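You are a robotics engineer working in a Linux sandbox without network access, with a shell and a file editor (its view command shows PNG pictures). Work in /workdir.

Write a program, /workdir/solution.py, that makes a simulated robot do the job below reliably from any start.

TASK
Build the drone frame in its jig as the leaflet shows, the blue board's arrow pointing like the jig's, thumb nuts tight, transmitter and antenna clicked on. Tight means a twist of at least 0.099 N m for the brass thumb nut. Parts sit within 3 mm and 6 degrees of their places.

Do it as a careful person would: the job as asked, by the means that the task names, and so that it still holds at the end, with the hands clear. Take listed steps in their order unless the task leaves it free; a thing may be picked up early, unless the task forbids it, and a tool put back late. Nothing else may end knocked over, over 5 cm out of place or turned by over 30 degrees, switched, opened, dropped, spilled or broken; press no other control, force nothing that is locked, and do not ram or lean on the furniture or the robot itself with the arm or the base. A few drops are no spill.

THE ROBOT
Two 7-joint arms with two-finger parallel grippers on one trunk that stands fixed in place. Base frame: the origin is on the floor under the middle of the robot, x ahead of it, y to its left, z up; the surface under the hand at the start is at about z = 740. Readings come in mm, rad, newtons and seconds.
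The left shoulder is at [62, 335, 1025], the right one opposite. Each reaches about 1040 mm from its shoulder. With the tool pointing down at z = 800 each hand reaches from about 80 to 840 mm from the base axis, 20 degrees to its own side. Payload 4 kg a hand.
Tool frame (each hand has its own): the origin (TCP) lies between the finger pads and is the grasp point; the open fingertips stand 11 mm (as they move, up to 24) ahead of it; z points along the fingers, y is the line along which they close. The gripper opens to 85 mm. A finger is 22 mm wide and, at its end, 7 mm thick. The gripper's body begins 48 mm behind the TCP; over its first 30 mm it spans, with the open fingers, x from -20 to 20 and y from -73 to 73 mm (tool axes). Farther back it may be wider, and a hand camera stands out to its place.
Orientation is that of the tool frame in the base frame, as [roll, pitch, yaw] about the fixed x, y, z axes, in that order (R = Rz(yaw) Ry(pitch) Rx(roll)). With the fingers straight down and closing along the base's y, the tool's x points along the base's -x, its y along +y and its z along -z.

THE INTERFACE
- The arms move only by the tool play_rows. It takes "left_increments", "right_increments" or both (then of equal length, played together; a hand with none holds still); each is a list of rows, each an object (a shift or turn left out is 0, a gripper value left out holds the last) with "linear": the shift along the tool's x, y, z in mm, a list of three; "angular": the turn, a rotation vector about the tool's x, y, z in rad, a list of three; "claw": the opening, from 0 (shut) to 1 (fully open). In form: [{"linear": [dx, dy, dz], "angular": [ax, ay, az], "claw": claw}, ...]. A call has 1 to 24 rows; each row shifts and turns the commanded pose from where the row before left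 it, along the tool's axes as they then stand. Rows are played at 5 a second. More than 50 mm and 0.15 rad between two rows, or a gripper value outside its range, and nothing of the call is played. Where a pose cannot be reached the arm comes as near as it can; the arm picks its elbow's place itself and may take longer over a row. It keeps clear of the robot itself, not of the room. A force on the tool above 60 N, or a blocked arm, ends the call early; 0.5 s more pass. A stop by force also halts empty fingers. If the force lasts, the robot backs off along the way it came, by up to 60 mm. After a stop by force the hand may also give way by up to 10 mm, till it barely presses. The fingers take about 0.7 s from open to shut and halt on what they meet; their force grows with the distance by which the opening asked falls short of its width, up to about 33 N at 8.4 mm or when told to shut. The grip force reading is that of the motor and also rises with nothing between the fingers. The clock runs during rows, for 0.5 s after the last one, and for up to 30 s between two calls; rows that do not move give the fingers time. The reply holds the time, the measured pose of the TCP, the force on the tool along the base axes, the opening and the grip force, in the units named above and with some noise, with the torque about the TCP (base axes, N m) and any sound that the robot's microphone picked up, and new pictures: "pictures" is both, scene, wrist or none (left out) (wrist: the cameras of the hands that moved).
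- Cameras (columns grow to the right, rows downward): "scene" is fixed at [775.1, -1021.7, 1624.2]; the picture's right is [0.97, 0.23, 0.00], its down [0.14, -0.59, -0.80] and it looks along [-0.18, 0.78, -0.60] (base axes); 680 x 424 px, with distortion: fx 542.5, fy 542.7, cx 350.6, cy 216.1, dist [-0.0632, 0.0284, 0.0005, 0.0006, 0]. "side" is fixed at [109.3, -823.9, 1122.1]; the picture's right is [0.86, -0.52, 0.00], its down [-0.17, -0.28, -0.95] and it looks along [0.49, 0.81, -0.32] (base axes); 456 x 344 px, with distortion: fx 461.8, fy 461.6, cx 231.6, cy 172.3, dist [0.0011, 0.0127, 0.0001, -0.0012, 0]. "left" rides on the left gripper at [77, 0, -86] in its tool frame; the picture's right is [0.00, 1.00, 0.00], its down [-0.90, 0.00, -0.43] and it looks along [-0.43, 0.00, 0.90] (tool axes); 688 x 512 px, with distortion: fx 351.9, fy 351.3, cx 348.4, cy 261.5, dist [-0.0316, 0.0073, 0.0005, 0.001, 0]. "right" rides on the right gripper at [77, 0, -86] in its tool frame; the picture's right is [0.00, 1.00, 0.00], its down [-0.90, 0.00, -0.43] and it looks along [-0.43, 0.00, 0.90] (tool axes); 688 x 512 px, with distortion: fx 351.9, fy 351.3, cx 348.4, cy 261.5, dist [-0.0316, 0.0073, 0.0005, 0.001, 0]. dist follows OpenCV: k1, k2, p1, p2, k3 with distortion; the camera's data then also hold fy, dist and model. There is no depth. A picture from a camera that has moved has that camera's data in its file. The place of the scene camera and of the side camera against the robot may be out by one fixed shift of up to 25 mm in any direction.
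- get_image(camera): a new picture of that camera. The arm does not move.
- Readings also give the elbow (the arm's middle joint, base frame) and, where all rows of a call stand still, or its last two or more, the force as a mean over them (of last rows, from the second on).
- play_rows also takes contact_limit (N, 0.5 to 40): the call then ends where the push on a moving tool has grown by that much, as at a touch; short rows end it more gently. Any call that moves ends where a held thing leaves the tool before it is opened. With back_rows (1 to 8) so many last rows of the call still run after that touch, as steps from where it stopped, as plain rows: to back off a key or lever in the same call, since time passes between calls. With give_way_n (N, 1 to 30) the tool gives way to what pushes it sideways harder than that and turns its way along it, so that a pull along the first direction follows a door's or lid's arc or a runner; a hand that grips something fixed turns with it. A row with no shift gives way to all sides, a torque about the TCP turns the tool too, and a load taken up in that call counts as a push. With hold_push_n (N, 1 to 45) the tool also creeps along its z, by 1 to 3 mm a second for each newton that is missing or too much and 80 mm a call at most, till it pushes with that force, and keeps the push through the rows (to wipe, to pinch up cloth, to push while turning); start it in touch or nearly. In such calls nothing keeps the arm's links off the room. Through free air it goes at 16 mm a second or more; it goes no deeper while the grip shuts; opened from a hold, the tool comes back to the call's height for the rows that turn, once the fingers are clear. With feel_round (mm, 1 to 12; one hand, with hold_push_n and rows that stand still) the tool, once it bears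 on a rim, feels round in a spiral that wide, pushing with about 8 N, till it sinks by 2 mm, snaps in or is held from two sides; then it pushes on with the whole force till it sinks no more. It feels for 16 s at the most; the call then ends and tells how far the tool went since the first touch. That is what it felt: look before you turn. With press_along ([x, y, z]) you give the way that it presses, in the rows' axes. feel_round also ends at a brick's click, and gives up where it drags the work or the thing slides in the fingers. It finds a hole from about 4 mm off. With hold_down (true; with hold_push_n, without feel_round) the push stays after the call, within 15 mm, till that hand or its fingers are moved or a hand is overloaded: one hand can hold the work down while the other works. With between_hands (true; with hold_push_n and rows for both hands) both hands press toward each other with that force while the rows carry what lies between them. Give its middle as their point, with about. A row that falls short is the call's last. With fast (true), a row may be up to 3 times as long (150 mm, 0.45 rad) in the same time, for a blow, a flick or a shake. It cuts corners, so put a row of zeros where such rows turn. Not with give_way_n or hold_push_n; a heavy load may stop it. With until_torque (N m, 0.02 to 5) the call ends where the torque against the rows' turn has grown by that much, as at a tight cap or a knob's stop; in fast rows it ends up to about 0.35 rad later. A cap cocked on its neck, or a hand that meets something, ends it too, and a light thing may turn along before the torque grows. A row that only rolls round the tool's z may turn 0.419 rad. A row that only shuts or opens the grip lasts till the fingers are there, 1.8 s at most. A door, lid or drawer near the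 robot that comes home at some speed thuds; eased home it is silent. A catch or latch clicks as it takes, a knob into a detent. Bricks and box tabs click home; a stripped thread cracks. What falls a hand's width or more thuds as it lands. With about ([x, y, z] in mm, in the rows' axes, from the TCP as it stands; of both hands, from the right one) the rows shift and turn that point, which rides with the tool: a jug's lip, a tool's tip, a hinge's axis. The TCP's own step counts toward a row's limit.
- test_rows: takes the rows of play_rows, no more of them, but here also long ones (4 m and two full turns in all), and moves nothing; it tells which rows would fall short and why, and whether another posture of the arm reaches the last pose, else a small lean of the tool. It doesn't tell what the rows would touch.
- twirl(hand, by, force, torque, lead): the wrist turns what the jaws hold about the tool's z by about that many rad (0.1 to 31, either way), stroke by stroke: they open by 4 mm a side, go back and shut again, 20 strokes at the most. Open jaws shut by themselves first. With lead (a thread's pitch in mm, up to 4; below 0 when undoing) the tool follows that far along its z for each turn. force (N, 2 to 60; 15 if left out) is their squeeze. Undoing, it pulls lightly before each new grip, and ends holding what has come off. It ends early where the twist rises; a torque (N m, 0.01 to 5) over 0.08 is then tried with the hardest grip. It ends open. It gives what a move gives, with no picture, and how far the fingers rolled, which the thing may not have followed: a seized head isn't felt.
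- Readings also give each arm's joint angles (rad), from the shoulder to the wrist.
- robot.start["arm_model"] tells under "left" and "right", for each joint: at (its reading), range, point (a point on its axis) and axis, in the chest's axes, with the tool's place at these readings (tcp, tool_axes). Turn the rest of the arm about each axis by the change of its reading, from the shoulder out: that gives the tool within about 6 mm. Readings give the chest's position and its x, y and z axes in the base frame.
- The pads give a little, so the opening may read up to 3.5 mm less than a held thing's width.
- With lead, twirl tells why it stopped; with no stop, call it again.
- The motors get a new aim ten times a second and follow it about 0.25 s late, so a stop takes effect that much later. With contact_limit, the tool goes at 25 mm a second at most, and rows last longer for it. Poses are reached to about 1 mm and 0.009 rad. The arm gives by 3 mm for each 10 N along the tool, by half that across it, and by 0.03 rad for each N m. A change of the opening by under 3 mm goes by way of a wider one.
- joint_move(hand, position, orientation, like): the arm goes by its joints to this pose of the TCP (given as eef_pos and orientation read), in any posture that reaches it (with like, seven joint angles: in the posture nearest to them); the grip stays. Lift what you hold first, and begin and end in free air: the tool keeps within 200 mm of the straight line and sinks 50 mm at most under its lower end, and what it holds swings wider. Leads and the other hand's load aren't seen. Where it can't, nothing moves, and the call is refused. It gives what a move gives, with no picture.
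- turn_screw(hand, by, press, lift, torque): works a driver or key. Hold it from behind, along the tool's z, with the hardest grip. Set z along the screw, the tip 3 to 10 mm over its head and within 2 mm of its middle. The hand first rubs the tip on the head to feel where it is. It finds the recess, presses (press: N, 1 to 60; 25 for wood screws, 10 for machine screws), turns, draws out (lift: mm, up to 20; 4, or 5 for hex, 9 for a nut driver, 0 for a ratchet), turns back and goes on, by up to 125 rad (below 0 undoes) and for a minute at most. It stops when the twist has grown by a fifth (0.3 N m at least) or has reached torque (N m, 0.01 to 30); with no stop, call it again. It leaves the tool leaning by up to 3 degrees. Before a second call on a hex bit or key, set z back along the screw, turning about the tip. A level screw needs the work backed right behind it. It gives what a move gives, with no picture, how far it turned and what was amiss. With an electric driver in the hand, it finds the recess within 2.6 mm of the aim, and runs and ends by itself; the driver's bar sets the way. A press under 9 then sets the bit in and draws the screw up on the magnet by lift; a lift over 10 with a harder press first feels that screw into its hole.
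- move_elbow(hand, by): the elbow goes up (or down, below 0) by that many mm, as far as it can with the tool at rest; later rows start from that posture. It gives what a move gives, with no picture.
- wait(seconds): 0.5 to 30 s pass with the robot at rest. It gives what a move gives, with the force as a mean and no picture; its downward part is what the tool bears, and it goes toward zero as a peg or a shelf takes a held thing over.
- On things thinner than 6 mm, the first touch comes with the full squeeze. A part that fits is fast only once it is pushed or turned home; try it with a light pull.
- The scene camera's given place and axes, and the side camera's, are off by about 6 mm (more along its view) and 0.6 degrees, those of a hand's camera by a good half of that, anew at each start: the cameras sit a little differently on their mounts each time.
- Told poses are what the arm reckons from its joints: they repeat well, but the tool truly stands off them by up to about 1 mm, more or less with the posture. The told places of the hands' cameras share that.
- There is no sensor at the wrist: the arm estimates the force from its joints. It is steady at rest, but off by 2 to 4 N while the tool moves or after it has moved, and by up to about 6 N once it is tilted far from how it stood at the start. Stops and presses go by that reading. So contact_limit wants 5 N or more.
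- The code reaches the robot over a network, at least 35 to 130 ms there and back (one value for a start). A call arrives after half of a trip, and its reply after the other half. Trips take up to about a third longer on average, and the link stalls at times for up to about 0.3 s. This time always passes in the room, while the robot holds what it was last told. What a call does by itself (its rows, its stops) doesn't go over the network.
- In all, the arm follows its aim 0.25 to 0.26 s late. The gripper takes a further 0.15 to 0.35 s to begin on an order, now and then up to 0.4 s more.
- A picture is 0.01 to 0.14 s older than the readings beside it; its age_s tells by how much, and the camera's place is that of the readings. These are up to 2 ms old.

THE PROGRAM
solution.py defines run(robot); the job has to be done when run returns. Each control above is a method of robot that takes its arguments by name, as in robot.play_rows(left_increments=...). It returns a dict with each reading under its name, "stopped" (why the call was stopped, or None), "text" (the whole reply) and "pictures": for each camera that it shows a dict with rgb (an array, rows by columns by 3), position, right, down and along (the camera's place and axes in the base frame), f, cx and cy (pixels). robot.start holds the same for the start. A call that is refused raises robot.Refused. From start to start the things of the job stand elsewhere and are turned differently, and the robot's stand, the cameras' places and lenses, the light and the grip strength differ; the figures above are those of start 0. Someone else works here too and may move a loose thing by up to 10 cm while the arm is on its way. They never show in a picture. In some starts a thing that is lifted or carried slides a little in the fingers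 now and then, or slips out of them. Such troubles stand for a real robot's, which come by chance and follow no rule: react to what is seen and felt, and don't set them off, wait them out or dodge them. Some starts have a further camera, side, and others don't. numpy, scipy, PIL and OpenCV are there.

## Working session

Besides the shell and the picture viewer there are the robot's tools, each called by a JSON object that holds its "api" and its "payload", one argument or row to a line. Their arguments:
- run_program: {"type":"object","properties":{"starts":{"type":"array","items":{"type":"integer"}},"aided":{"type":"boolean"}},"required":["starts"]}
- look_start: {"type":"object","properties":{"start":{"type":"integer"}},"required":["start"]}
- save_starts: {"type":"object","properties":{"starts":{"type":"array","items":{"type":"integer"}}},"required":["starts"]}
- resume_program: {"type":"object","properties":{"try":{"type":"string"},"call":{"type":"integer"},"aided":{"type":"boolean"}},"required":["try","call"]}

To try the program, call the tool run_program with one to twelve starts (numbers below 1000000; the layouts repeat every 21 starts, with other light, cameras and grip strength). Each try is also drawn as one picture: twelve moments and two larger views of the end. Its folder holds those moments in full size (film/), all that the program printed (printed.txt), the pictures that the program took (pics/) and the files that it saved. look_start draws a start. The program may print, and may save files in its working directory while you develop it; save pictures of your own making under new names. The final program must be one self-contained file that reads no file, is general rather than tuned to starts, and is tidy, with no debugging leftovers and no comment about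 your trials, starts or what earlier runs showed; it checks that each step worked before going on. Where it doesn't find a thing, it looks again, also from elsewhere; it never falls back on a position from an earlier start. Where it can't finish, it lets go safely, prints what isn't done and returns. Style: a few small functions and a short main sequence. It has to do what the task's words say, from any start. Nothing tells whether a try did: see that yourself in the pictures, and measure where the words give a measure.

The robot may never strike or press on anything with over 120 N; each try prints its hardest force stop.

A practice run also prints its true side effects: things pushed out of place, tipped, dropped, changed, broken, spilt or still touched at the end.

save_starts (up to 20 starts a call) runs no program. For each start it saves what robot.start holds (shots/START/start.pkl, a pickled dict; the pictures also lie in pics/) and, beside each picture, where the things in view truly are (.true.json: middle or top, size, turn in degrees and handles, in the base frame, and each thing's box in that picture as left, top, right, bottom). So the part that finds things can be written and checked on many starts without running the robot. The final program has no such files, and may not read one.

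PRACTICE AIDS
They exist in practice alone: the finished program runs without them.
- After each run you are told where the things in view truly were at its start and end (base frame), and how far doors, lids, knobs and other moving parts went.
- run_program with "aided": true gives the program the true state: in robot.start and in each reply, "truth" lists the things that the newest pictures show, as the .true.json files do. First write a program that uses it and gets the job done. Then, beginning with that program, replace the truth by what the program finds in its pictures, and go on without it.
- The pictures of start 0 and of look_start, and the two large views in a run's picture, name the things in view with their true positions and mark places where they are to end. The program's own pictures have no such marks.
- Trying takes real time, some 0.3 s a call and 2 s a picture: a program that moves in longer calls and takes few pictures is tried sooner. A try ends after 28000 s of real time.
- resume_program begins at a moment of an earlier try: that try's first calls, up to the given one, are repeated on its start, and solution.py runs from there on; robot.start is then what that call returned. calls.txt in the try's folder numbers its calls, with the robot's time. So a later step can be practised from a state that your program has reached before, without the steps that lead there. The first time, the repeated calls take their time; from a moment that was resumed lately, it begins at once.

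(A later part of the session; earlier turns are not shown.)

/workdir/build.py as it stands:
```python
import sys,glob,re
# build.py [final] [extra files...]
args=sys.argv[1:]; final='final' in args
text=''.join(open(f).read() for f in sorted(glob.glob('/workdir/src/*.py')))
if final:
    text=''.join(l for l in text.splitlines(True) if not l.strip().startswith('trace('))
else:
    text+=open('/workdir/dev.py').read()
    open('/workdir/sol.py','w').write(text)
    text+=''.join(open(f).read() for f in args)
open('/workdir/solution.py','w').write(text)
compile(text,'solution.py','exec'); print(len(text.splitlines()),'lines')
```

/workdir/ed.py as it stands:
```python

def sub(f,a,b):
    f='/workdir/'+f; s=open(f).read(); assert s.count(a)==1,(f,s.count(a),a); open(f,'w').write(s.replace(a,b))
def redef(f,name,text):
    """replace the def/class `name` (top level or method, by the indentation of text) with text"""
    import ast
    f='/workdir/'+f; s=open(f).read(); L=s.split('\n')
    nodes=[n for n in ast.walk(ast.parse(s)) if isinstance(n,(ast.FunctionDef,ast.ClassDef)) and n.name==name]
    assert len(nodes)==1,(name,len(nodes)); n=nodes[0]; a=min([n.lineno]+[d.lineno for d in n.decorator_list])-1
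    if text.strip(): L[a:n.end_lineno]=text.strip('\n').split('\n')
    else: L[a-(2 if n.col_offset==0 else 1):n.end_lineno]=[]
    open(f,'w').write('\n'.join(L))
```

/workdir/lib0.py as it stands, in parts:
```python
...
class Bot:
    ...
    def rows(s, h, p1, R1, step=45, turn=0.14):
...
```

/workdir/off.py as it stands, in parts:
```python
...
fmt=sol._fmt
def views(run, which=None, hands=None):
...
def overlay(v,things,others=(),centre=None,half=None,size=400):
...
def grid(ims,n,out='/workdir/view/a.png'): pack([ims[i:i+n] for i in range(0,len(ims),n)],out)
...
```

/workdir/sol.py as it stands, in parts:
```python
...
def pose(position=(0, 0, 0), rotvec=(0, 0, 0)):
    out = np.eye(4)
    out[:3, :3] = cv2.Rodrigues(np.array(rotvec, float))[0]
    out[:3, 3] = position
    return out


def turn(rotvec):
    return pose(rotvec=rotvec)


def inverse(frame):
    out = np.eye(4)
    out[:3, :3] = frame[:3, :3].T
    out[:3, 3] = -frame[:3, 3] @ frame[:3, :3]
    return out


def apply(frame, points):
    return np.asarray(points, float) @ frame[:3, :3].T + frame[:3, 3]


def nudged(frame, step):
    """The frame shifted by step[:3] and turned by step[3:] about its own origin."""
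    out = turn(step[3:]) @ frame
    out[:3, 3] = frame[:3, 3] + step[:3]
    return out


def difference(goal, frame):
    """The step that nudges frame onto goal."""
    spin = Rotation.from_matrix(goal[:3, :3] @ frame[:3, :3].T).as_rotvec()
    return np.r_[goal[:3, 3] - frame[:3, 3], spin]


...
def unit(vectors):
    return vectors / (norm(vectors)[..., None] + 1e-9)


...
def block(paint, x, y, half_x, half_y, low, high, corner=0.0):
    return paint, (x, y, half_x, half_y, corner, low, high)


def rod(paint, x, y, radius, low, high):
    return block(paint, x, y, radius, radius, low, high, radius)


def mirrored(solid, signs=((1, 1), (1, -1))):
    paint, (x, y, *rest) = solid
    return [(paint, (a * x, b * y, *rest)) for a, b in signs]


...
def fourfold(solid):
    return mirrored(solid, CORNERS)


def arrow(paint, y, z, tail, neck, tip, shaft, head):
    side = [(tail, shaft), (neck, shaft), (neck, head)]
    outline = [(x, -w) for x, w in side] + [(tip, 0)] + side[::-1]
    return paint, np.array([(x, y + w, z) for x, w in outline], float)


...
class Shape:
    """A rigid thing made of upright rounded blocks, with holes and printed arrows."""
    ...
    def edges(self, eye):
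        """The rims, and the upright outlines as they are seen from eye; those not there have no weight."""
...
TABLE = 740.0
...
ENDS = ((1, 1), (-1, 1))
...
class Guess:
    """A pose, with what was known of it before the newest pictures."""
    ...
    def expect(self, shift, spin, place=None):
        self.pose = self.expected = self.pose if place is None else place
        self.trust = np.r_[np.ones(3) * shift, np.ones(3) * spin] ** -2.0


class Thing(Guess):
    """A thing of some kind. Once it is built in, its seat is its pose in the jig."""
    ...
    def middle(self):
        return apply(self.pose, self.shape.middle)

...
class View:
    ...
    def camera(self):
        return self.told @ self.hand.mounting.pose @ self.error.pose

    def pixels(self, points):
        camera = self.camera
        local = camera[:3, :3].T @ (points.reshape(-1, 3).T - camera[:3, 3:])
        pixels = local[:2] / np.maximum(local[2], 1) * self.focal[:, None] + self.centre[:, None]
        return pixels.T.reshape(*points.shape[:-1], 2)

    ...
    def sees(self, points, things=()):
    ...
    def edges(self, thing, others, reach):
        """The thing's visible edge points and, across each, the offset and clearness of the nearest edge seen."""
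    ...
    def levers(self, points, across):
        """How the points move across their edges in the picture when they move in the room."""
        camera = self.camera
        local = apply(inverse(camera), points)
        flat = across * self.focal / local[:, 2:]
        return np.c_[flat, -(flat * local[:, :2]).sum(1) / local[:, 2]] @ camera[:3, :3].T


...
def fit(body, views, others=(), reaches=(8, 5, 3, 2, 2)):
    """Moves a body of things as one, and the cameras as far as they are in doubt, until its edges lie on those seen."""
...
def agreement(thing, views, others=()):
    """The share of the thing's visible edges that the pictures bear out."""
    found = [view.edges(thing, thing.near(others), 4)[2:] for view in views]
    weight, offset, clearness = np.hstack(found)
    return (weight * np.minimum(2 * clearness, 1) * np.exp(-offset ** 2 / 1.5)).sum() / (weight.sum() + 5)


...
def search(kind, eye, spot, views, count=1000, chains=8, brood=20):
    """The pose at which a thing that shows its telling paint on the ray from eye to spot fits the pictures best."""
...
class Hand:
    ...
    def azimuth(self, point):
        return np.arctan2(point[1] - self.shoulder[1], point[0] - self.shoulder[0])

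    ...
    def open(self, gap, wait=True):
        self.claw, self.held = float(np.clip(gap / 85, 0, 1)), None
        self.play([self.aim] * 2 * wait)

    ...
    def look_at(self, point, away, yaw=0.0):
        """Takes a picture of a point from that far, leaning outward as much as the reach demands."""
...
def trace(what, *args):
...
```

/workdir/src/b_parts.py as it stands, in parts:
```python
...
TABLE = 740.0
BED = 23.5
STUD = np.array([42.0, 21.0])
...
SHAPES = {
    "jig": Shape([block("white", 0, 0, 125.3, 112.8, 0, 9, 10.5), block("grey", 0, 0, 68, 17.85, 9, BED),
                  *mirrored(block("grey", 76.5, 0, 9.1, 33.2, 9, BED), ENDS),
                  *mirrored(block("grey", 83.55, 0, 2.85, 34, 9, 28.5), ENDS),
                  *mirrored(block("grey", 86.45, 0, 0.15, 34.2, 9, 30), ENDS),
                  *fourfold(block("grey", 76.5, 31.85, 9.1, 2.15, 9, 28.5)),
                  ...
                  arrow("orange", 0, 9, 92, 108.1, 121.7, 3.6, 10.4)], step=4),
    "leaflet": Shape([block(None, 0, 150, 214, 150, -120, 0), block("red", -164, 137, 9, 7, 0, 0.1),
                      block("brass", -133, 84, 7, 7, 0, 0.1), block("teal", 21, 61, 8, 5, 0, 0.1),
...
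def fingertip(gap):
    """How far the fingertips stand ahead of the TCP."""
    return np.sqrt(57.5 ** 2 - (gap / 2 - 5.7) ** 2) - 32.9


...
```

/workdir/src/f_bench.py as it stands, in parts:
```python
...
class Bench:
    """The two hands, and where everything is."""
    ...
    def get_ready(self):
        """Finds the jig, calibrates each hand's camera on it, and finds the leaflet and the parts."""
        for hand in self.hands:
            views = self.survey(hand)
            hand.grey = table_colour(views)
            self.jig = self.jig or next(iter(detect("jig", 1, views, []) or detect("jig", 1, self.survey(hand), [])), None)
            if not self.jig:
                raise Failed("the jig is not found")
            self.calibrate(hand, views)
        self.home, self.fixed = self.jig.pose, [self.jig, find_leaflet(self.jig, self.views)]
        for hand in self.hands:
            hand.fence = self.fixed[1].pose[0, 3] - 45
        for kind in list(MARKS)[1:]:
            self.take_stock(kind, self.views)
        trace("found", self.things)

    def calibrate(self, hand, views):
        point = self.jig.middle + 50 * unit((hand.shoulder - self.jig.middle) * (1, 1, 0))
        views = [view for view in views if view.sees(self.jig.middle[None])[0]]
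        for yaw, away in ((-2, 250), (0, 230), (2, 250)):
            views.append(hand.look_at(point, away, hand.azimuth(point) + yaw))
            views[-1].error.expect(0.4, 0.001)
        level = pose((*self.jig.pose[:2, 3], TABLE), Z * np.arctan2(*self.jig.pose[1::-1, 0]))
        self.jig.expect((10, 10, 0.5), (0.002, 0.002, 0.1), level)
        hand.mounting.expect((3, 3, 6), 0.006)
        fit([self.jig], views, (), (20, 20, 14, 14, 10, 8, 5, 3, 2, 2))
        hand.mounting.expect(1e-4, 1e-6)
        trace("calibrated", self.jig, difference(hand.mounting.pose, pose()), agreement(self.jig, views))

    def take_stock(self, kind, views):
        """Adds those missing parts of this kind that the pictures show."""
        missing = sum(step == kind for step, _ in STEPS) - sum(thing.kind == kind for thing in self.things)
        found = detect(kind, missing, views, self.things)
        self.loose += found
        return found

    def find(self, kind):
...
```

View /workdir/view/a.png

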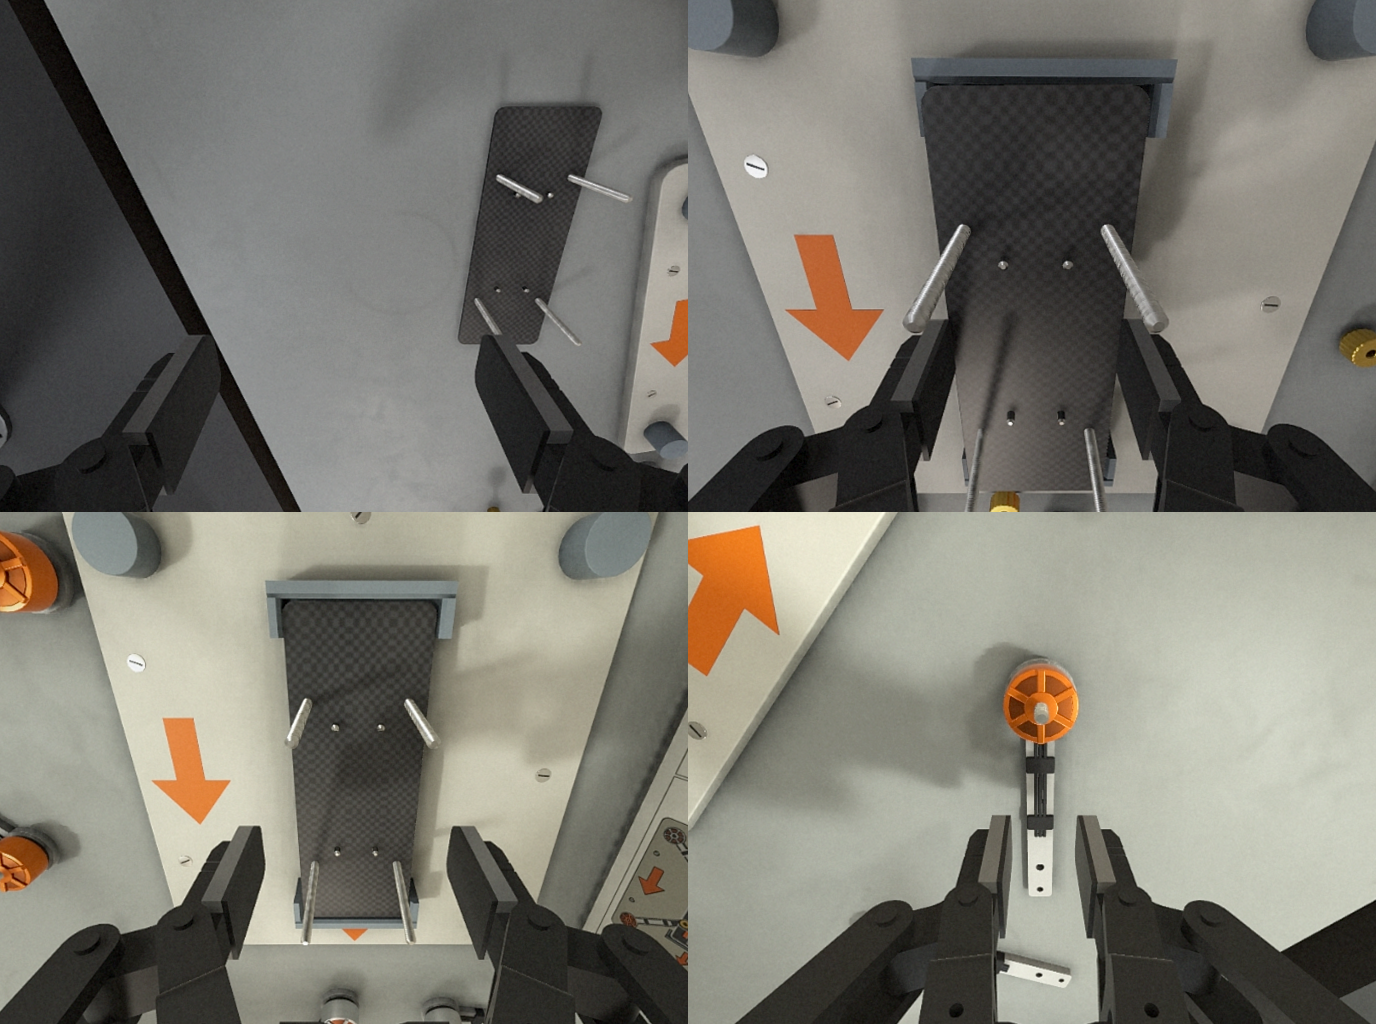

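```bash
cd /workdir && cat > pfit.py <<'E'
from off import *
import inspect
def defaults(f): return {k:float(v.default) for k,v in inspect.signature(f).parameters.items()}
def observe(v,thing,alts,reach,others=()):
    """edge residuals + derivative wrt alternative shapes"""
    eye=apply(inverse(thing.pose),v.camera[:3,3]); rows=thing.shape.edges(eye); i=np.nonzero(rows[:,9]>0)[0]
    i=i[v.sees(apply(thing.pose,rows[i,:3]+.15*rows[i,6:9]),[thing,*others])]
    points,across,weight,offset,clear=v.edges(thing,others,reach); lev=v.levers(points,across); cam=v.camera
    bycam=-np.c_[lev@cam[:3,:3],np.cross(points-cam[:3,3],lev)@cam[:3,:3]]
    byp=np.array([((a.edges(eye)[i,:3]-rows[i,:3])@thing.pose[:3,:3].T*lev).sum(1)/1e-5 for a in alts]).reshape(len(alts),len(i)).T
    byf=((v.pixels(points)-v.centre)*across).sum(1)
    return np.c_[lev,np.cross(points-thing.pose[:3,3],lev)],bycam,byp,byf,weight*clear/(1+(4*offset/reach)**2),offset
def solve(obs,models,params,free,reaches,fsig=1e-6):
    # obs: (view, thing, modelname, others)
    keys=[(m,k) for m in free for k in free[m]]
    gs=list(dict.fromkeys([g for v,t,m,o in obs for g in (t,v.error,v.hand.mounting)])); hs=list(dict.fromkeys(o[0].hand for o in obs))
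    n0=len(keys)+len(hs); slot={g:n0+6*i+np.arange(6) for i,g in enumerate(gs)}; n=n0+6*len(gs)
    for h in hs: h.df=getattr(h,'df',0.)
    for reach in reaches:
        shapes={m:models[m](**params[m]) for m in models}; alts={m:[models[m](**{**params[m],k:params[m][k]+1e-5}) for k in free.get(m,[])] for m in models}
        tr=np.r_[np.full(len(keys),1.),np.full(len(hs),fsig**-2.),np.concatenate([g.trust for g in gs])]
        H=np.diag(tr); b=tr*np.r_[np.zeros(len(keys)),[-h.df for h in hs],np.concatenate([difference(g.expected,g.pose) for g in gs])]; res={}
        for v,t,m,o in obs:
            t.shape=shapes[m]; A,C,P,F,w,off=observe(v,t,alts[m],reach,o); J=np.c_[A,C,C,P,F]
            idx=np.r_[slot[t],slot[v.error],slot[v.hand.mounting],[keys.index((m,k)) for k in free.get(m,[])],len(keys)+hs.index(v.hand)].astype(int)
            H[np.ix_(idx,idx)]+=J.T@(J*w[:,None]); b[idx]+=J.T@(w*off); res.setdefault(m,[]).extend(abs(off[w>.05]))
        st=np.linalg.solve(H,b)
        for g in gs: g.pose=nudged(g.pose,st[slot[g]])
        for i,(m,k) in enumerate(keys): params[m][k]+=st[i]
        for i,h in enumerate(hs): h.df+=st[len(keys)+i]
        for v in dict.fromkeys(o[0] for o in obs): v.focal=v.focal*(1+st[len(keys)+hs.index(v.hand)])
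    print({m:round(float(np.median(r)),3) for m,r in res.items()})
    for m in free: print(m,', '.join(f'{k}={params[m][k]:.2f}' for k in free[m]))
E
cat > t_jig.py <<'E'
from pfit import *
def jig(hx=124.7,hy=112.3,r=10.5,t=9,by=17.8,bed=23.7,ex=67.1,ix=80.4,ox=86.1,iy=29.5,oy=34,w0=28.5,w1=30,px=98.565,py=88.412,pr=10.85,pz=26.7,ay=-85,tail=-30,neck=2.9,tip=30,shaft=7.3,head=20.5,t2=91.6,n2=107.6,p2=121.1,s2=3.6,h2=10.3):
    def B(x0,x1,y0,y1,z): return block('grey',(x0+x1)/2,(y0+y1)/2,(x1-x0)/2,(y1-y0)/2,t,z)
    return Shape([block("white",0,0,hx,hy,0,t,r),B(-68,68,-by,by,bed),*mirrored(B(ex,ox-1,1-oy,oy-1,bed),ENDS),*mirrored(B(ix,ox-.2,.2-oy,oy-.2,w0),ENDS),*mirrored(B(ox-.3,ox,-oy,oy,w1),ENDS),
      *fourfold(B(ex,ox-1,iy,oy-.2,w0)),*fourfold(B(ex,ox-.2,oy-.3,oy,w1)),*fourfold(rod('grey',px,py,pr,t,pz))],[arrow('orange',ay,t,tail,neck,tip,shaft,head),arrow('orange',0,t,t2,n2,p2,s2,h2)],step=4)
def pads(x0=-11.,x1=11.,y0=42.6,y1=49.9,tip=11.1):
    return Shape(mirrored(block('black',(x0+x1)/2,(y0+y1)/2,(x1-x0)/2,(y1-y0)/2,-24,tip))+mirrored(block(None,0,58,7.5,8,-30,5))+mirrored(block(None,0,56,14,15,-60,-22)),step=1)
models=dict(jig=jig,pads=pads); params={m:defaults(f) for m,f in models.items()}
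obs=[];pobs=[];J=[]
nothing=Shape([block(None,0,0,1,1,-500,-499)])
import copy
for run in ['010_start115','010_start120','010_start123','010_start124','010_start126','011_start4','011_start116','011_start118','011_start121']:
    log=open(f'runs/{run}/log.txt').read().split('\n'); vs=views(run)
    line=[l for l in log if '<jig' in l and 'cand' not in l][0]; x,y=map(float,line.split('<jig [')[1].split()[:2])
    close=[vs[int(a.split()[-1])-1] for a,b in zip(log,log[1:]) if ' measured' in b]
    for cal,sv in ((vs[18:21],vs[:9]),(vs[21:24],vs[9:18])) if run<'011' else ((vs[9:12],vs[:9]),(vs[21:24],vs[12:21])):
        h=cal[0].hand; j=Thing('jig',pose((x,y,TABLE),-Z*np.pi/2),(10,10,.7),(.002,.002,.1)); h.mounting.expect((3,3,6),0.006,pose())
        cal=cal+[v for v in sv if v.sees(j.middle[None])[0]]
        for v in cal: v.error.expect(.4,.001)
        fit([j],cal,(),(20,20,14,14,10,8,5,3,2,2)); J.append((run,h,j))
        obs+=[(v,j,'jig',()) for v in cal]+[(v,j,'jig',[Thing('bottom plate',j.pose@pose(Z*z)) for z in (24,33,42)]) for v in close if v.hand is h]
        for v in sv[:9:2]:
            v=copy.copy(v); v.fingers=nothing; v.error=Guess(pose(),1e-3,1e-5); t=Thing('nut',v.tool,1e-3,1e-5); pobs.append((v,t,'pads',()))
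    del vs
free=dict(jig=[k for k in params['jig'] if k not in('px','py')])
solve(obs,models,params,free,(3,2,2,2))
m0=[h.mounting.pose for r,h,j in J]
solve(obs+pobs,models,params,{},(8,6,4))
free['pads']=list(params['pads'])
solve(obs+pobs,models,params,free,(4,3,2,2))
for (r,h,j),m in zip(J,m0): print(r,h.side[0],fmt(j.pose),fmt(difference(h.mounting.pose,m)))
grid([overlay(v,[t],centre=apply(v.tool,(0,45*s,-5)),half=80,size=400) for v,t,m,o in pobs[:20:5] for s in (1,)]+[overlay(v,[t],o,size=800) for v,t,m,o in obs if o][1:4:2],4)
solve(obs+pobs,models,params,free,(2,2,2),0.01)
print(fmt([h.df*100 for r,h,j in J]),fmt([j.pose[2,3] for r,h,j in J]))
E
export OMP_NUM_THREADS=1 OPENBLAS_NUM_THREADS=1; time python t_jig.py
```

```text
{'jig': 0.168}
jig hx=124.77, hy=112.28, r=10.47, t=8.68, by=17.82, bed=23.28, ex=67.11, ix=80.43, ox=86.19, iy=29.49, oy=34.12, w0=27.67, w1=29.38, pr=10.81, pz=26.23, ay=-85.00, tail=-29.93, neck=3.08, tip=29.78, shaft=7.09, head=20.23, t2=91.09, n2=107.57, p2=120.81, s2=3.49, h2=10.24
{'jig': 0.183, 'pads': 0.877}
{'jig': 0.175, 'pads': 0.183}
jig hx=124.77, hy=112.28, r=10.47, t=8.73, by=17.82, bed=23.33, ex=67.11, ix=80.44, ox=86.19, iy=29.50, oy=34.14, w0=27.70, w1=29.43, pr=10.81, pz=26.29, ay=-85.00, tail=-29.92, neck=3.09, tip=29.80, shaft=7.09, head=20.24, t2=91.07, n2=107.56, p2=120.81, s2=3.49, h2=10.24
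pads x0=-13.30, x1=6.86, y0=43.92, y1=52.49, tip=13.64
010_start115 l [637.75 50.37 740.66 y-90.0 t-0.1,-0.1] (-0.71 0.56 0.20 0.05 0.03 0.11)
010_start115 r [638.89 48.94 740.60 y-90.0 t-0.0,-0.1] (0.73 -0.46 -1.05 -0.06 -0.06 0.11)
010_start120 l [638.85 49.33 740.26 y-90.0 t0.0,-0.1] (0.72 -0.53 0.04 -0.03 -0.02 -0.01)
010_start120 r [638.46 51.52 740.26 y-89.9 t0.0,-0.1] (-0.81 0.16 -0.40 0.01 0.01 0.04)
010_start123 l [638.43 -50.26 740.00 y-90.2 t0.1,0.0] (0.28 -0.49 -0.17 -0.03 -0.08 0.23)
010_start123 r [637.31 -47.88 740.17 y-89.9 t0.0,0.0] (-1.50 0.12 -0.15 0.01 0.07 -0.08)
010_start124 l [638.55 1.58 740.29 y-89.9 t0.1,0.0] (-0.59 -0.57 0.14 -0.03 0.01 0.02)
010_start124 r [637.74 0.36 740.38 y-89.9 t0.0,-0.0] (-0.13 0.29 0.12 0.04 0.00 -0.08)
010_start126 l [587.72 98.55 740.33 y-90.0 t-0.1,-0.0] (0.70 0.44 -0.32 0.03 0.00 -0.01)
010_start126 r [588.59 100.70 739.82 y-90.1 t-0.1,0.0] (-0.59 -0.49 -0.12 -0.03 -0.02 0.17)
011_start4 l [588.64 -49.05 740.25 y-89.9 t0.0,0.1] (-0.34 -0.63 -0.48 -0.05 0.01 -0.05)
011_start4 r [585.63 -49.30 739.94 y-89.9 t-0.0,0.2] (-0.39 0.40 0.31 0.02 0.02 -0.00)
011_start116 l [638.99 49.97 739.74 y-90.1 t-0.1,0.1] (-0.72 -1.13 0.49 -0.04 0.02 0.12)
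011_start116 r [636.52 50.11 740.31 y-89.9 t-0.1,0.1] (0.55 1.23 0.13 0.09 -0.02 -0.00)
011_start118 l [639.61 51.69 740.29 y-89.9 t0.1,-0.0] (-0.89 -1.42 -0.00 -0.08 0.02 -0.02)
011_start118 r [636.71 49.78 740.51 y-90.0 t0.0,-0.0] (-0.65 1.12 -0.10 0.04 0.04 -0.06)
011_start121 l [589.47 0.93 740.23 y-89.9 t-0.0,-0.1] (-0.49 -0.23 -0.37 -0.02 0.03 -0.03)
011_start121 r [586.98 0.04 740.26 y-90.0 t-0.0,-0.0] (0.48 0.85 0.01 0.05 -0.04 0.12)
{'jig': 0.171, 'pads': 0.138}
jig hx=124.75, hy=112.28, r=10.49, t=8.74, by=17.82, bed=23.33, ex=67.11, ix=80.45, ox=86.20, iy=29.49, oy=34.13, w0=27.71, w1=29.44, pr=10.81, pz=26.29, ay=-85.00, tail=-29.93, neck=3.08, tip=29.78, shaft=7.09, head=20.24, t2=91.08, n2=107.56, p2=120.80, s2=3.49, h2=10.24
pads x0=-14.21, x1=6.05, y0=44.46, y1=53.14, tip=14.62
[0.10, 0.64, 0.41, 0.31, 0.42, 0.21, 0.42, 0.08, 0.13, 0.41, 0.56, -0.08, 0.59, -0.18, 0.74, -0.19, 0.28, -0.22] [740.75, 740.38, 740.07, 740.27, 739.76, 740.22, 740.01, 740.49, 740.46, 739.68, 739.90, 740.13, 739.68, 740.69, 739.74, 740.84, 740.19, 740.69]
real	0m57.759s
user	0m55.001s
sys	0m2.051s
```

View /workdir/view/a.png

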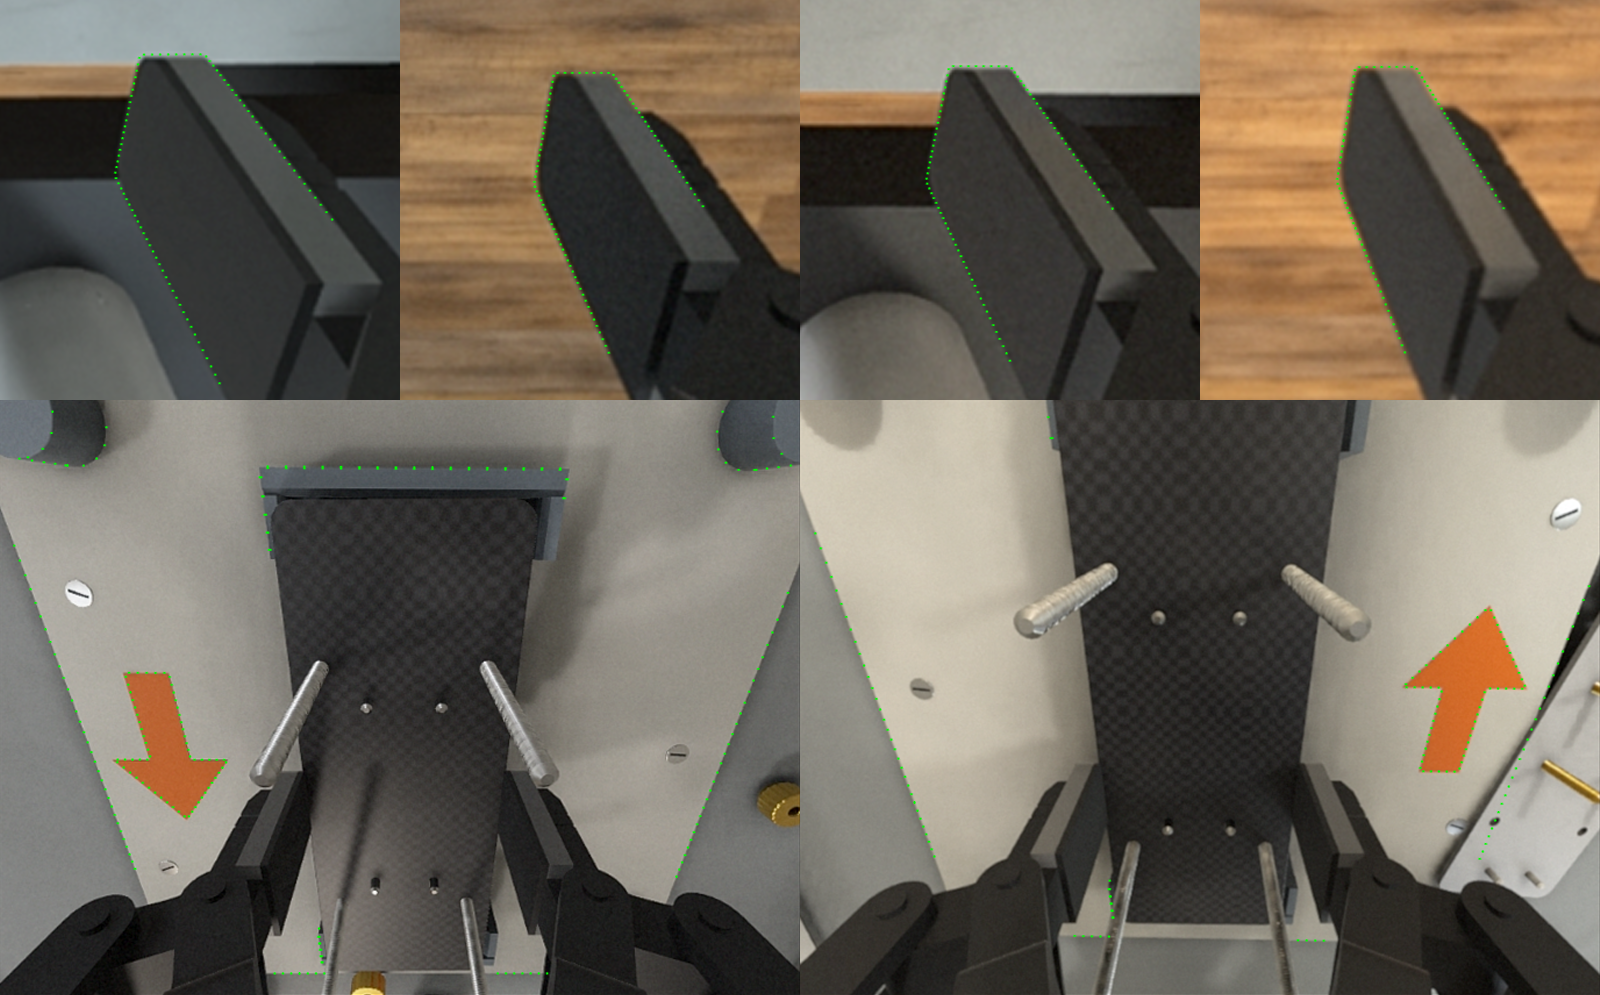

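```bash
cd /workdir && python - <<'E'
from ed import *
B='src/b_parts.py'
s=open(B).read(); a=s.index('    "jig": Shape('); b=s.index('    "leaflet": Shape(')
s=s[:a]+'''    "jig": Shape([block("white", 0, 0, 124.77, 112.28, 0, 9.2, 10.5), block("grey", 0, 0, 68, 17.82, 9.2, 23.8),
                  *mirrored(block("grey", 76.2, 0, 9.1, 33.2, 9.2, 23.8), ENDS),
                  *mirrored(block("grey", 83.2, 0, 2.77, 33.9, 9.2, 28.2), ENDS),
                  *mirrored(block("grey", 86.05, 0, 0.15, 34.13, 9.2, 29.9), ENDS),
                  *fourfold(block("grey", 76.2, 31.7, 9.1, 2.2, 9.2, 28.2)),
                  *fourfold(block("grey", 76.55, 33.98, 9.45, 0.15, 9.2, 29.9)),
                  *fourfold(rod("grey", 98.57, 88.41, 10.8, 9.2, 26.8))],
                 [arrow("orange", -85, 9.2, -29.9, 3.1, 29.8, 7.1, 20.2),
                  arrow("orange", 0, 9.2, 91.1, 107.6, 120.8, 3.5, 10.2)], step=3),
    "finger pads": Shape([*mirrored(block("black", -0.8, 46.75, 9.8, 4.15, -24, 10.65)),
                          *mirrored(block(None, 0, 58, 7.5, 8, -30, 5)), *mirrored(block(None, 0, 56, 14, 15, -60, -22))],
                         step=1),
'''+s[b:]
open(B,'w').write(s.replace('BED = 23.5','BED = 24.0'))
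redef('src/f_bench.py','calibrate','''
    def calibrate(self, hand, views):
        """The jig, seen from all round, tells how the camera is turned on its mount; the finger pads tell where it sits."""
        point = self.jig.middle + 50 * unit((hand.shoulder - self.jig.middle) * (1, 1, 0))
        views = [view for view in views if view.sees(self.jig.middle[None])[0]]
        for yaw, away in ((-2, 250), (0, 230), (2, 250)):
            views.append(hand.look_at(point, away, hand.azimuth(point) + yaw))
            views[-1].error.expect(0.7, 0.001)
        level = pose((*self.jig.pose[:2, 3], TABLE), Z * np.arctan2(*self.jig.pose[1::-1, 0]))
        self.jig.expect((10, 10, 0.5), (0.002, 0.002, 0.1), level)
        hand.mounting.expect((3, 3, 6), 0.006)
        fit([self.jig], views, (), (20, 20, 14, 14, 10, 8, 5, 3, 2, 2))
        trace("calibrated", self.jig, difference(hand.mounting.pose, pose()), agreement(self.jig, views))
        for view, doubt in zip(views[-3:], (2, 0.1, 0.07)):
            view.fingers, view.error = SHAPES["finger pads"], Guess(pose(), 1e-4, 1e-6)
            hand.mounting.expect(doubt, 1e-6)
            fit([Thing("finger pads", view.tool, 1e-4, 1e-6)], [view], (), (8, 6, 4, 3, 2, 2))
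            trace("pads", difference(hand.mounting.pose, hand.mounting.expected))
        hand.mounting.expect(1e-4, 1e-6)
''')
E
export OMP_NUM_THREADS=1 OPENBLAS_NUM_THREADS=1; python build.py; cat > t_cal2.py <<'E'
from off import *
import re
def parse(line):
    m=re.search(r'<([a-z ]+) \[(\S+) (\S+) (\S+) y(\S+) t(\S+),(\S+)\]>',line); v=list(map(float,m.groups()[1:]))
    return Thing(m[1],pose(v[:3],np.radians([v[4],v[5],0]))@turn(Z*np.radians(v[3])),3,.05)
if __name__=='__main__':
  for run in ['011_start4','011_start116','011_start118','011_start121']:
    log=open(f'runs/{run}/log.txt').read().split('\n'); vs=views(run); b=Bench.__new__(Bench)
    b.jig=parse([l for l in log if 'calibrated' in l][0])
    for cal,sv in ((vs[9:12],vs[:9]),(vs[21:24],vs[12:21])):
        h=cal[0].hand; it=iter(cal); h.look_at=lambda *a: next(it); out=[]
        for v in sv: v.error.expect(.5,.0015)
        sol.trace=lambda w,*a: out.append(fmt(a[0][:3]) if w=='pads' else fmt(a[0])); b.calibrate(h,sv); print(run,h.side,*out)
    pic=0
    for i,l in enumerate(log):
        if '# picture' in l: pic=int(l.split()[-1])
        if 'located' in l: t=parse(l); last=pic
        if 'grasped' in l or 'missed' in l:
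            old=t.pose; fit([t],vs[last-2:last]); 
            tz=[(lambda m:(float(m[1])-fingertip(float(m[2])),m[3]))(re.search(r'\[\S+ \S+ (\S+) y.* g(\S+) F\[\S+ \S+ (\S+)\]',x)) for x in log[i-3:i]]
            print('  ',fmt(t),fmt(old[:3,3]),'tips',fmt(tz))
E
python t_cal2.py; grep -h " held\| short" runs/011*/log.txt
```

```text
1226 lines
011_start4 left <jig [588.37 -49.14 740.03 y-89.9 t0.0,0.1]> [-0.36, -0.66, -0.25] [0.01, -0.03, 0.0] [-0.0, -0.01, 0.0]
011_start4 right <jig [585.94 -48.96 740.06 y-89.9 t-0.0,0.2]> [-0.43, 0.28, 0.51] [0.04, -0.01, -0.01] [-0.02, -0.02, 0.01]
   <bottom plate [395.50 44.21 739.33 y76.5 t-0.1,0.2]> [396.22, 44.86, 740.76] tips [[751.56, 0.2], [741.26, 1.5], [739.53, 4.0]]
011_start116 left <jig [638.31 50.30 740.25 y-90.0 t-0.1,0.1]> [-0.8, -1.12, 0.13] [-0.03, -0.02, 0.03] [0.01, -0.02, 0.02]
011_start116 right <jig [636.69 50.22 740.03 y-89.9 t-0.1,0.1]> [0.57, 0.82, 0.48] [0.0, -0.02, 0.01] [0.0, 0.01, 0.0]
   <nut [688.47 139.22 748.82 y-170.1 t2.3,-0.5]> [688.12, 137.96, 750.58] tips [[760.92, -0.7], [754.02, -0.3], [753.35, -0.5]]
   <bottom plate [633.11 304.65 750.92 y-78.5 t-0.0,0.2]> [633.94, 304.24, 752.44] tips [[762.86, -0.3], [752.76, -1.8], [751.53, 1.5]]
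011_start118 left <jig [639.15 51.31 740.21 y-89.9 t0.1,-0.0]> [-0.81, -1.31, -0.08] [-0.0, -0.01, 0.01] [-0.0, -0.02, 0.01]
011_start118 right <jig [637.17 50.72 740.00 y-90.1 t0.0,-0.0]> [-0.49, 0.85, 0.19] [0.02, 0.0, 0.02] [-0.01, 0.01, 0.01]
   <bottom plate [438.05 295.42 746.08 y-158.1 t1.7,-4.1]> [439.25, 295.33, 747.07] tips [[759.69, 2.6], [747.29, 0.4], [744.43, 0.7]]
   <orange arm [384.37 62.27 740.35 y-46.0 t0.2,-0.2]> [384.78, 61.06, 741.22] tips [[750.37, 0.0], [743.17, 0.2], [744.58, 4.0]]
011_start121 left <jig [589.26 0.80 739.99 y-90.0 t-0.0,-0.1]> [-0.44, -0.49, 0.13] [0.01, -0.01, 0.02] [-0.01, -0.0, -0.01]
011_start121 right <jig [586.66 0.71 740.02 y-89.9 t-0.1,-0.0]> [0.35, 0.48, 0.48] [0.03, -0.01, 0.01] [-0.02, 0.01, -0.0]
   <antenna [622.13 12.48 749.05 y9.5 t-0.0,-0.2]> [622.09, 13.55, 750.16] tips [[798.15, 0.8], [790.85, 1.2], [790.45, 1.4]]
   <bottom plate [320.20 191.23 745.30 y-129.6 t0.8,-4.4]> [320.64, 192.14, 746.44] tips [[756.89, -0.1], [746.69, 0.4], [744.23, -0.1]]
   <orange arm [506.36 -170.41 739.95 y167.8 t0.0,0.1]> [507.45, -170.48, 741.11] tips [[750.77, 0.4], [743.47, 0.3], [744.38, 2.5]]
  189.2 held (-1.02 0.79 0.07 -0.98 -0.06 0.43) 0.56
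  191.8 held (-0.21 0.06 -0.01 0.70 0.24 0.04) 0.65
  195.3 short 3.80 (0.60 -0.22 -3.70 -0.18 0.18 0.06)
  152.2 held (0.90 0.52 0.12 -0.52 0.46 0.07) 0.47
  159.5 held (0.71 0.04 -0.24 0.61 -0.37 0.08) 0.67
  162.4 short 0.74 (-1.03 -0.42 -0.75 -0.03 0.01 -0.01)
  185.9 held (1.11 -0.29 -0.30 1.07 -0.06 -0.18) 0.56
  193.9 held (0.02 0.03 -0.03 -0.01 0.03 -0.01) 0.56
  196.9 short 0.50 (-0.31 -0.60 -0.49 0.12 0.02 0.03)
  156.1 held (0.33 0.51 0.15 0.14 -0.04 0.12) 0.55
  161.7 held (-0.07 0.03 0.12 -0.05 0.01 -0.03) 0.56
  167.1 short 3.95 (-1.02 -0.33 -3.96 -0.21 0.34 0.01)
```

```bash
cd /workdir && grep -h -B3 -A1 "grasped" runs/011_start{116,121}/log.txt | sed -E "s/ q\[[^]]*\]//" | cut -c1-150; grep -h move_elbow -B1 runs/011_start{4,118}/log.txt | sed -E "s/e\([^)]*\)//; s/F\[[^]]*\]//; s/hand out of reach, approached as far as the arm can//" | cut -c1-260; ls runs/011_start118/film
```

```text
  148.8    . l 1  [688.40 137.80 785.00 y9.9 l-0.1,0.1] e(0.28 -0.16 -0.14 -0.11 0.10 0.04) g26.8 F[-1.4, -0.9, -0.7]  
  150.2    . l 4 {'contact_limit': 6} [688.60 138.60 778.10 y9.9 l-0.1,0.1] e(0.33 0.73 0.04 -0.09 0.08 0.03) g26.8 F[-1.7, 0.4, -0.3]  
  151.7    . l 2  [688.60 138.50 777.90 y9.9 l-0.1,0.1] e(0.33 0.63 -0.16 -0.09 0.08 0.03) g16.1 F[-1.8, 0.4, -0.5]  
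  151.7 grasped [0.57, -0.0, 0.24]
  152.5    . l 1  [688.10 138.80 807.20 y9.9 l-0.0,0.2] e(-0.17 0.93 -0.86 0.01 0.16 0.03) g16.1 F[-0.7, -0.5, -2.0]  
--
  176.8    . l 1  [638.00 282.90 779.70 y101.8 l-0.1,0.1] e(-0.34 0.22 -0.21 -0.13 0.04 0.30) g69.1 F[-1.1, -0.8, -0.3]  
  178.6    . l 6 {'contact_limit': 6} [638.30 283.10 769.60 y101.8 l-0.1,0.1] e(0.15 0.30 -0.19 -0.10 0.04 0.24) g69.1 F[-1.6, -1.4, -1.8]  
  180.7    . l 2  [638.50 283.10 771.20 y101.8 l-0.2,0.3] e(0.35 0.30 1.41 -0.15 0.26 0.24) g58.0 F[-0.7, 0.3, 1.5]  
  180.7 grasped [0.38, 0.0, 1.71]
  181.6    . l 1  [638.20 283.00 799.70 y101.8 l-0.2,0.3] e(0.05 0.20 -0.09 -0.15 0.26 0.24) g58.0 F[-0.9, -2.1, -2.0]  
--
  154.9    . r 1  [622.60 13.30 822.20 y76.9 l0.1,-0.2] e(0.52 -0.25 -0.51 0.07 -0.22 -0.07) g27.2 F[-1.6, 0.2, 0.8]  
  156.5    . r 4 {'contact_limit': 6} [622.60 13.50 814.90 y76.9 l0.1,-0.2] e(0.24 0.09 -0.53 0.05 -0.17 -0.06) g27.2 F[-1.9, -1.0, 1.2]  
  157.9    . r 2  [622.60 13.50 815.00 y76.9 l0.1,-0.1] e(0.24 0.09 -0.43 0.08 -0.06 -0.06) g16.0 F[-1.6, -0.9, 1.4]  
  157.9 grasped [0.07, 0.0, 0.71]
  158.7    . r 1  [622.20 13.50 845.10 y76.9 l0.1,-0.1] e(-0.16 0.09 -0.33 0.08 -0.06 -0.06) g16.0 F[-1.2, -0.9, 0.0]  
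--
  177.3    . r 1  [319.30 192.10 773.70 y50.1 l0.8,-4.6] e(0.23 0.24 -0.15 0.09 -0.23 -0.31) g69.2 F[-1.6, -0.2, -0.1]  
  179.1    . r 6 {'contact_limit': 6} [319.00 192.10 763.50 y50.1 l0.8,-4.6] e(-0.20 0.11 -0.27 -0.02 -0.11 -0.25) g69.2 F[-3.2, -0.2, 0.4]  
  181.2    . r 2  [319.00 192.20 763.90 y50.1 l0.8,-4.6] e(-0.20 0.21 0.13 0.07 -0.18 -0.25) g58.0 F[-3.4, -0.3, -0.1]  
  181.2 grasped [0.04, -0.0, 2.94]
  182.1    . r 1  [318.70 191.30 793.10 y50.1 l0.8,-4.6] e(-0.50 -0.69 -0.67 -0.02 -0.11 -0.25) g58.0 F[-0.1, -0.3, -0.4]  
    1.6    . r move_elbow {'by': 150} [479.80 -365.40 1004.00 y-179.8 l0.0,0.1]  g85.2  q[0.4, 0.3, 0.7, 1.6, -0.2, 1.2, -2.8]  {'right ': 'row 1'}
--
   60.1 calibrated <jig [588.47 -49.51 740.02 y-89.9 t0.0,0.1]> (2.37 -0.49 1.92 -0.10 -0.07 -0.02) 0.89
   62.5    . l move_elbow {'by': 150} [543.50 -44.50 915.40 y78.7 l-0.1,-0.1]  g85.2  q[0.8, 0.8, 0.3, 1.0, -0.2, 1.3, -1.9]  {'left ': 'row 1'}
--
  106.4 plan <bottom plate [397.79 44.65 740.72 y76.5 t-0.1,0.1]> -0.07 right [0.00 0.00 20.47 y0.0 l-0.0,-0.0] True 1
  138.0    . r move_elbow {'by': 150} [566.90 -90.50 914.10 y142.9 l-0.0,0.1]  g85.2  q[0.3, 0.7, -0.3, 1.3, 0.2, 1.2, 1.9]  {'right ': 'row 1'}
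--
    1.6    . r move_elbow {'by': 150} [519.40 -159.80 988.40 y-179.9 l-0.0,-0.0]  g85.1  q[0.1, 0.5, -0.4, 1.4, 0.2, 1.3, 2.6]  {'right ': 'row 1'}
    7.0    . r 24  [499.00 -503.90 939.80 y-0.3 l0.0,-0.1]  g85.1  q[-0.1, 0.5, 0.4, 1.6, -0.2, 1.1, 0.6]  
    9.1    . l move_elbow {'by': 150} [499.30 215.40 1059.90 y-179.9 l-0.0,-0.0]  g85.1  q[-0.1, 0.4, -0.5, 1.4, 0.2, 1.4, 2.7]  {'left ': 'row 1'}
--
   59.6 calibrated <jig [639.18 51.08 740.03 y-89.9 t0.1,-0.0]> (0.49 -0.53 -2.19 0.27 0.06 0.16) 0.88
   61.9    . l move_elbow {'by': 150} [590.70 47.10 911.60 y88.7 l-0.1,0.0]  g85.1  q[0.7, 0.8, 0.4, 1.1, -0.3, 1.3, -1.9]  {'left ': 'row 1'}
--
  185.5    # picture 33
  187.0    . l move_elbow {'by': 150} [408.00 185.00 917.80 y0.2 l-0.0,-0.0]  g85.1  q[0.1, 0.4, -0.4, 1.9, 0.2, 0.9, -0.6]  {'left ': 'row 1'}
00_0s.png
01_14s.png
02_34s.png
03_50s.png
04_62s.png
05_73s.png
06_90s.png
07_103s.png
08_146s.png
09_162s.png
10_193s.png
11_207s.png
```

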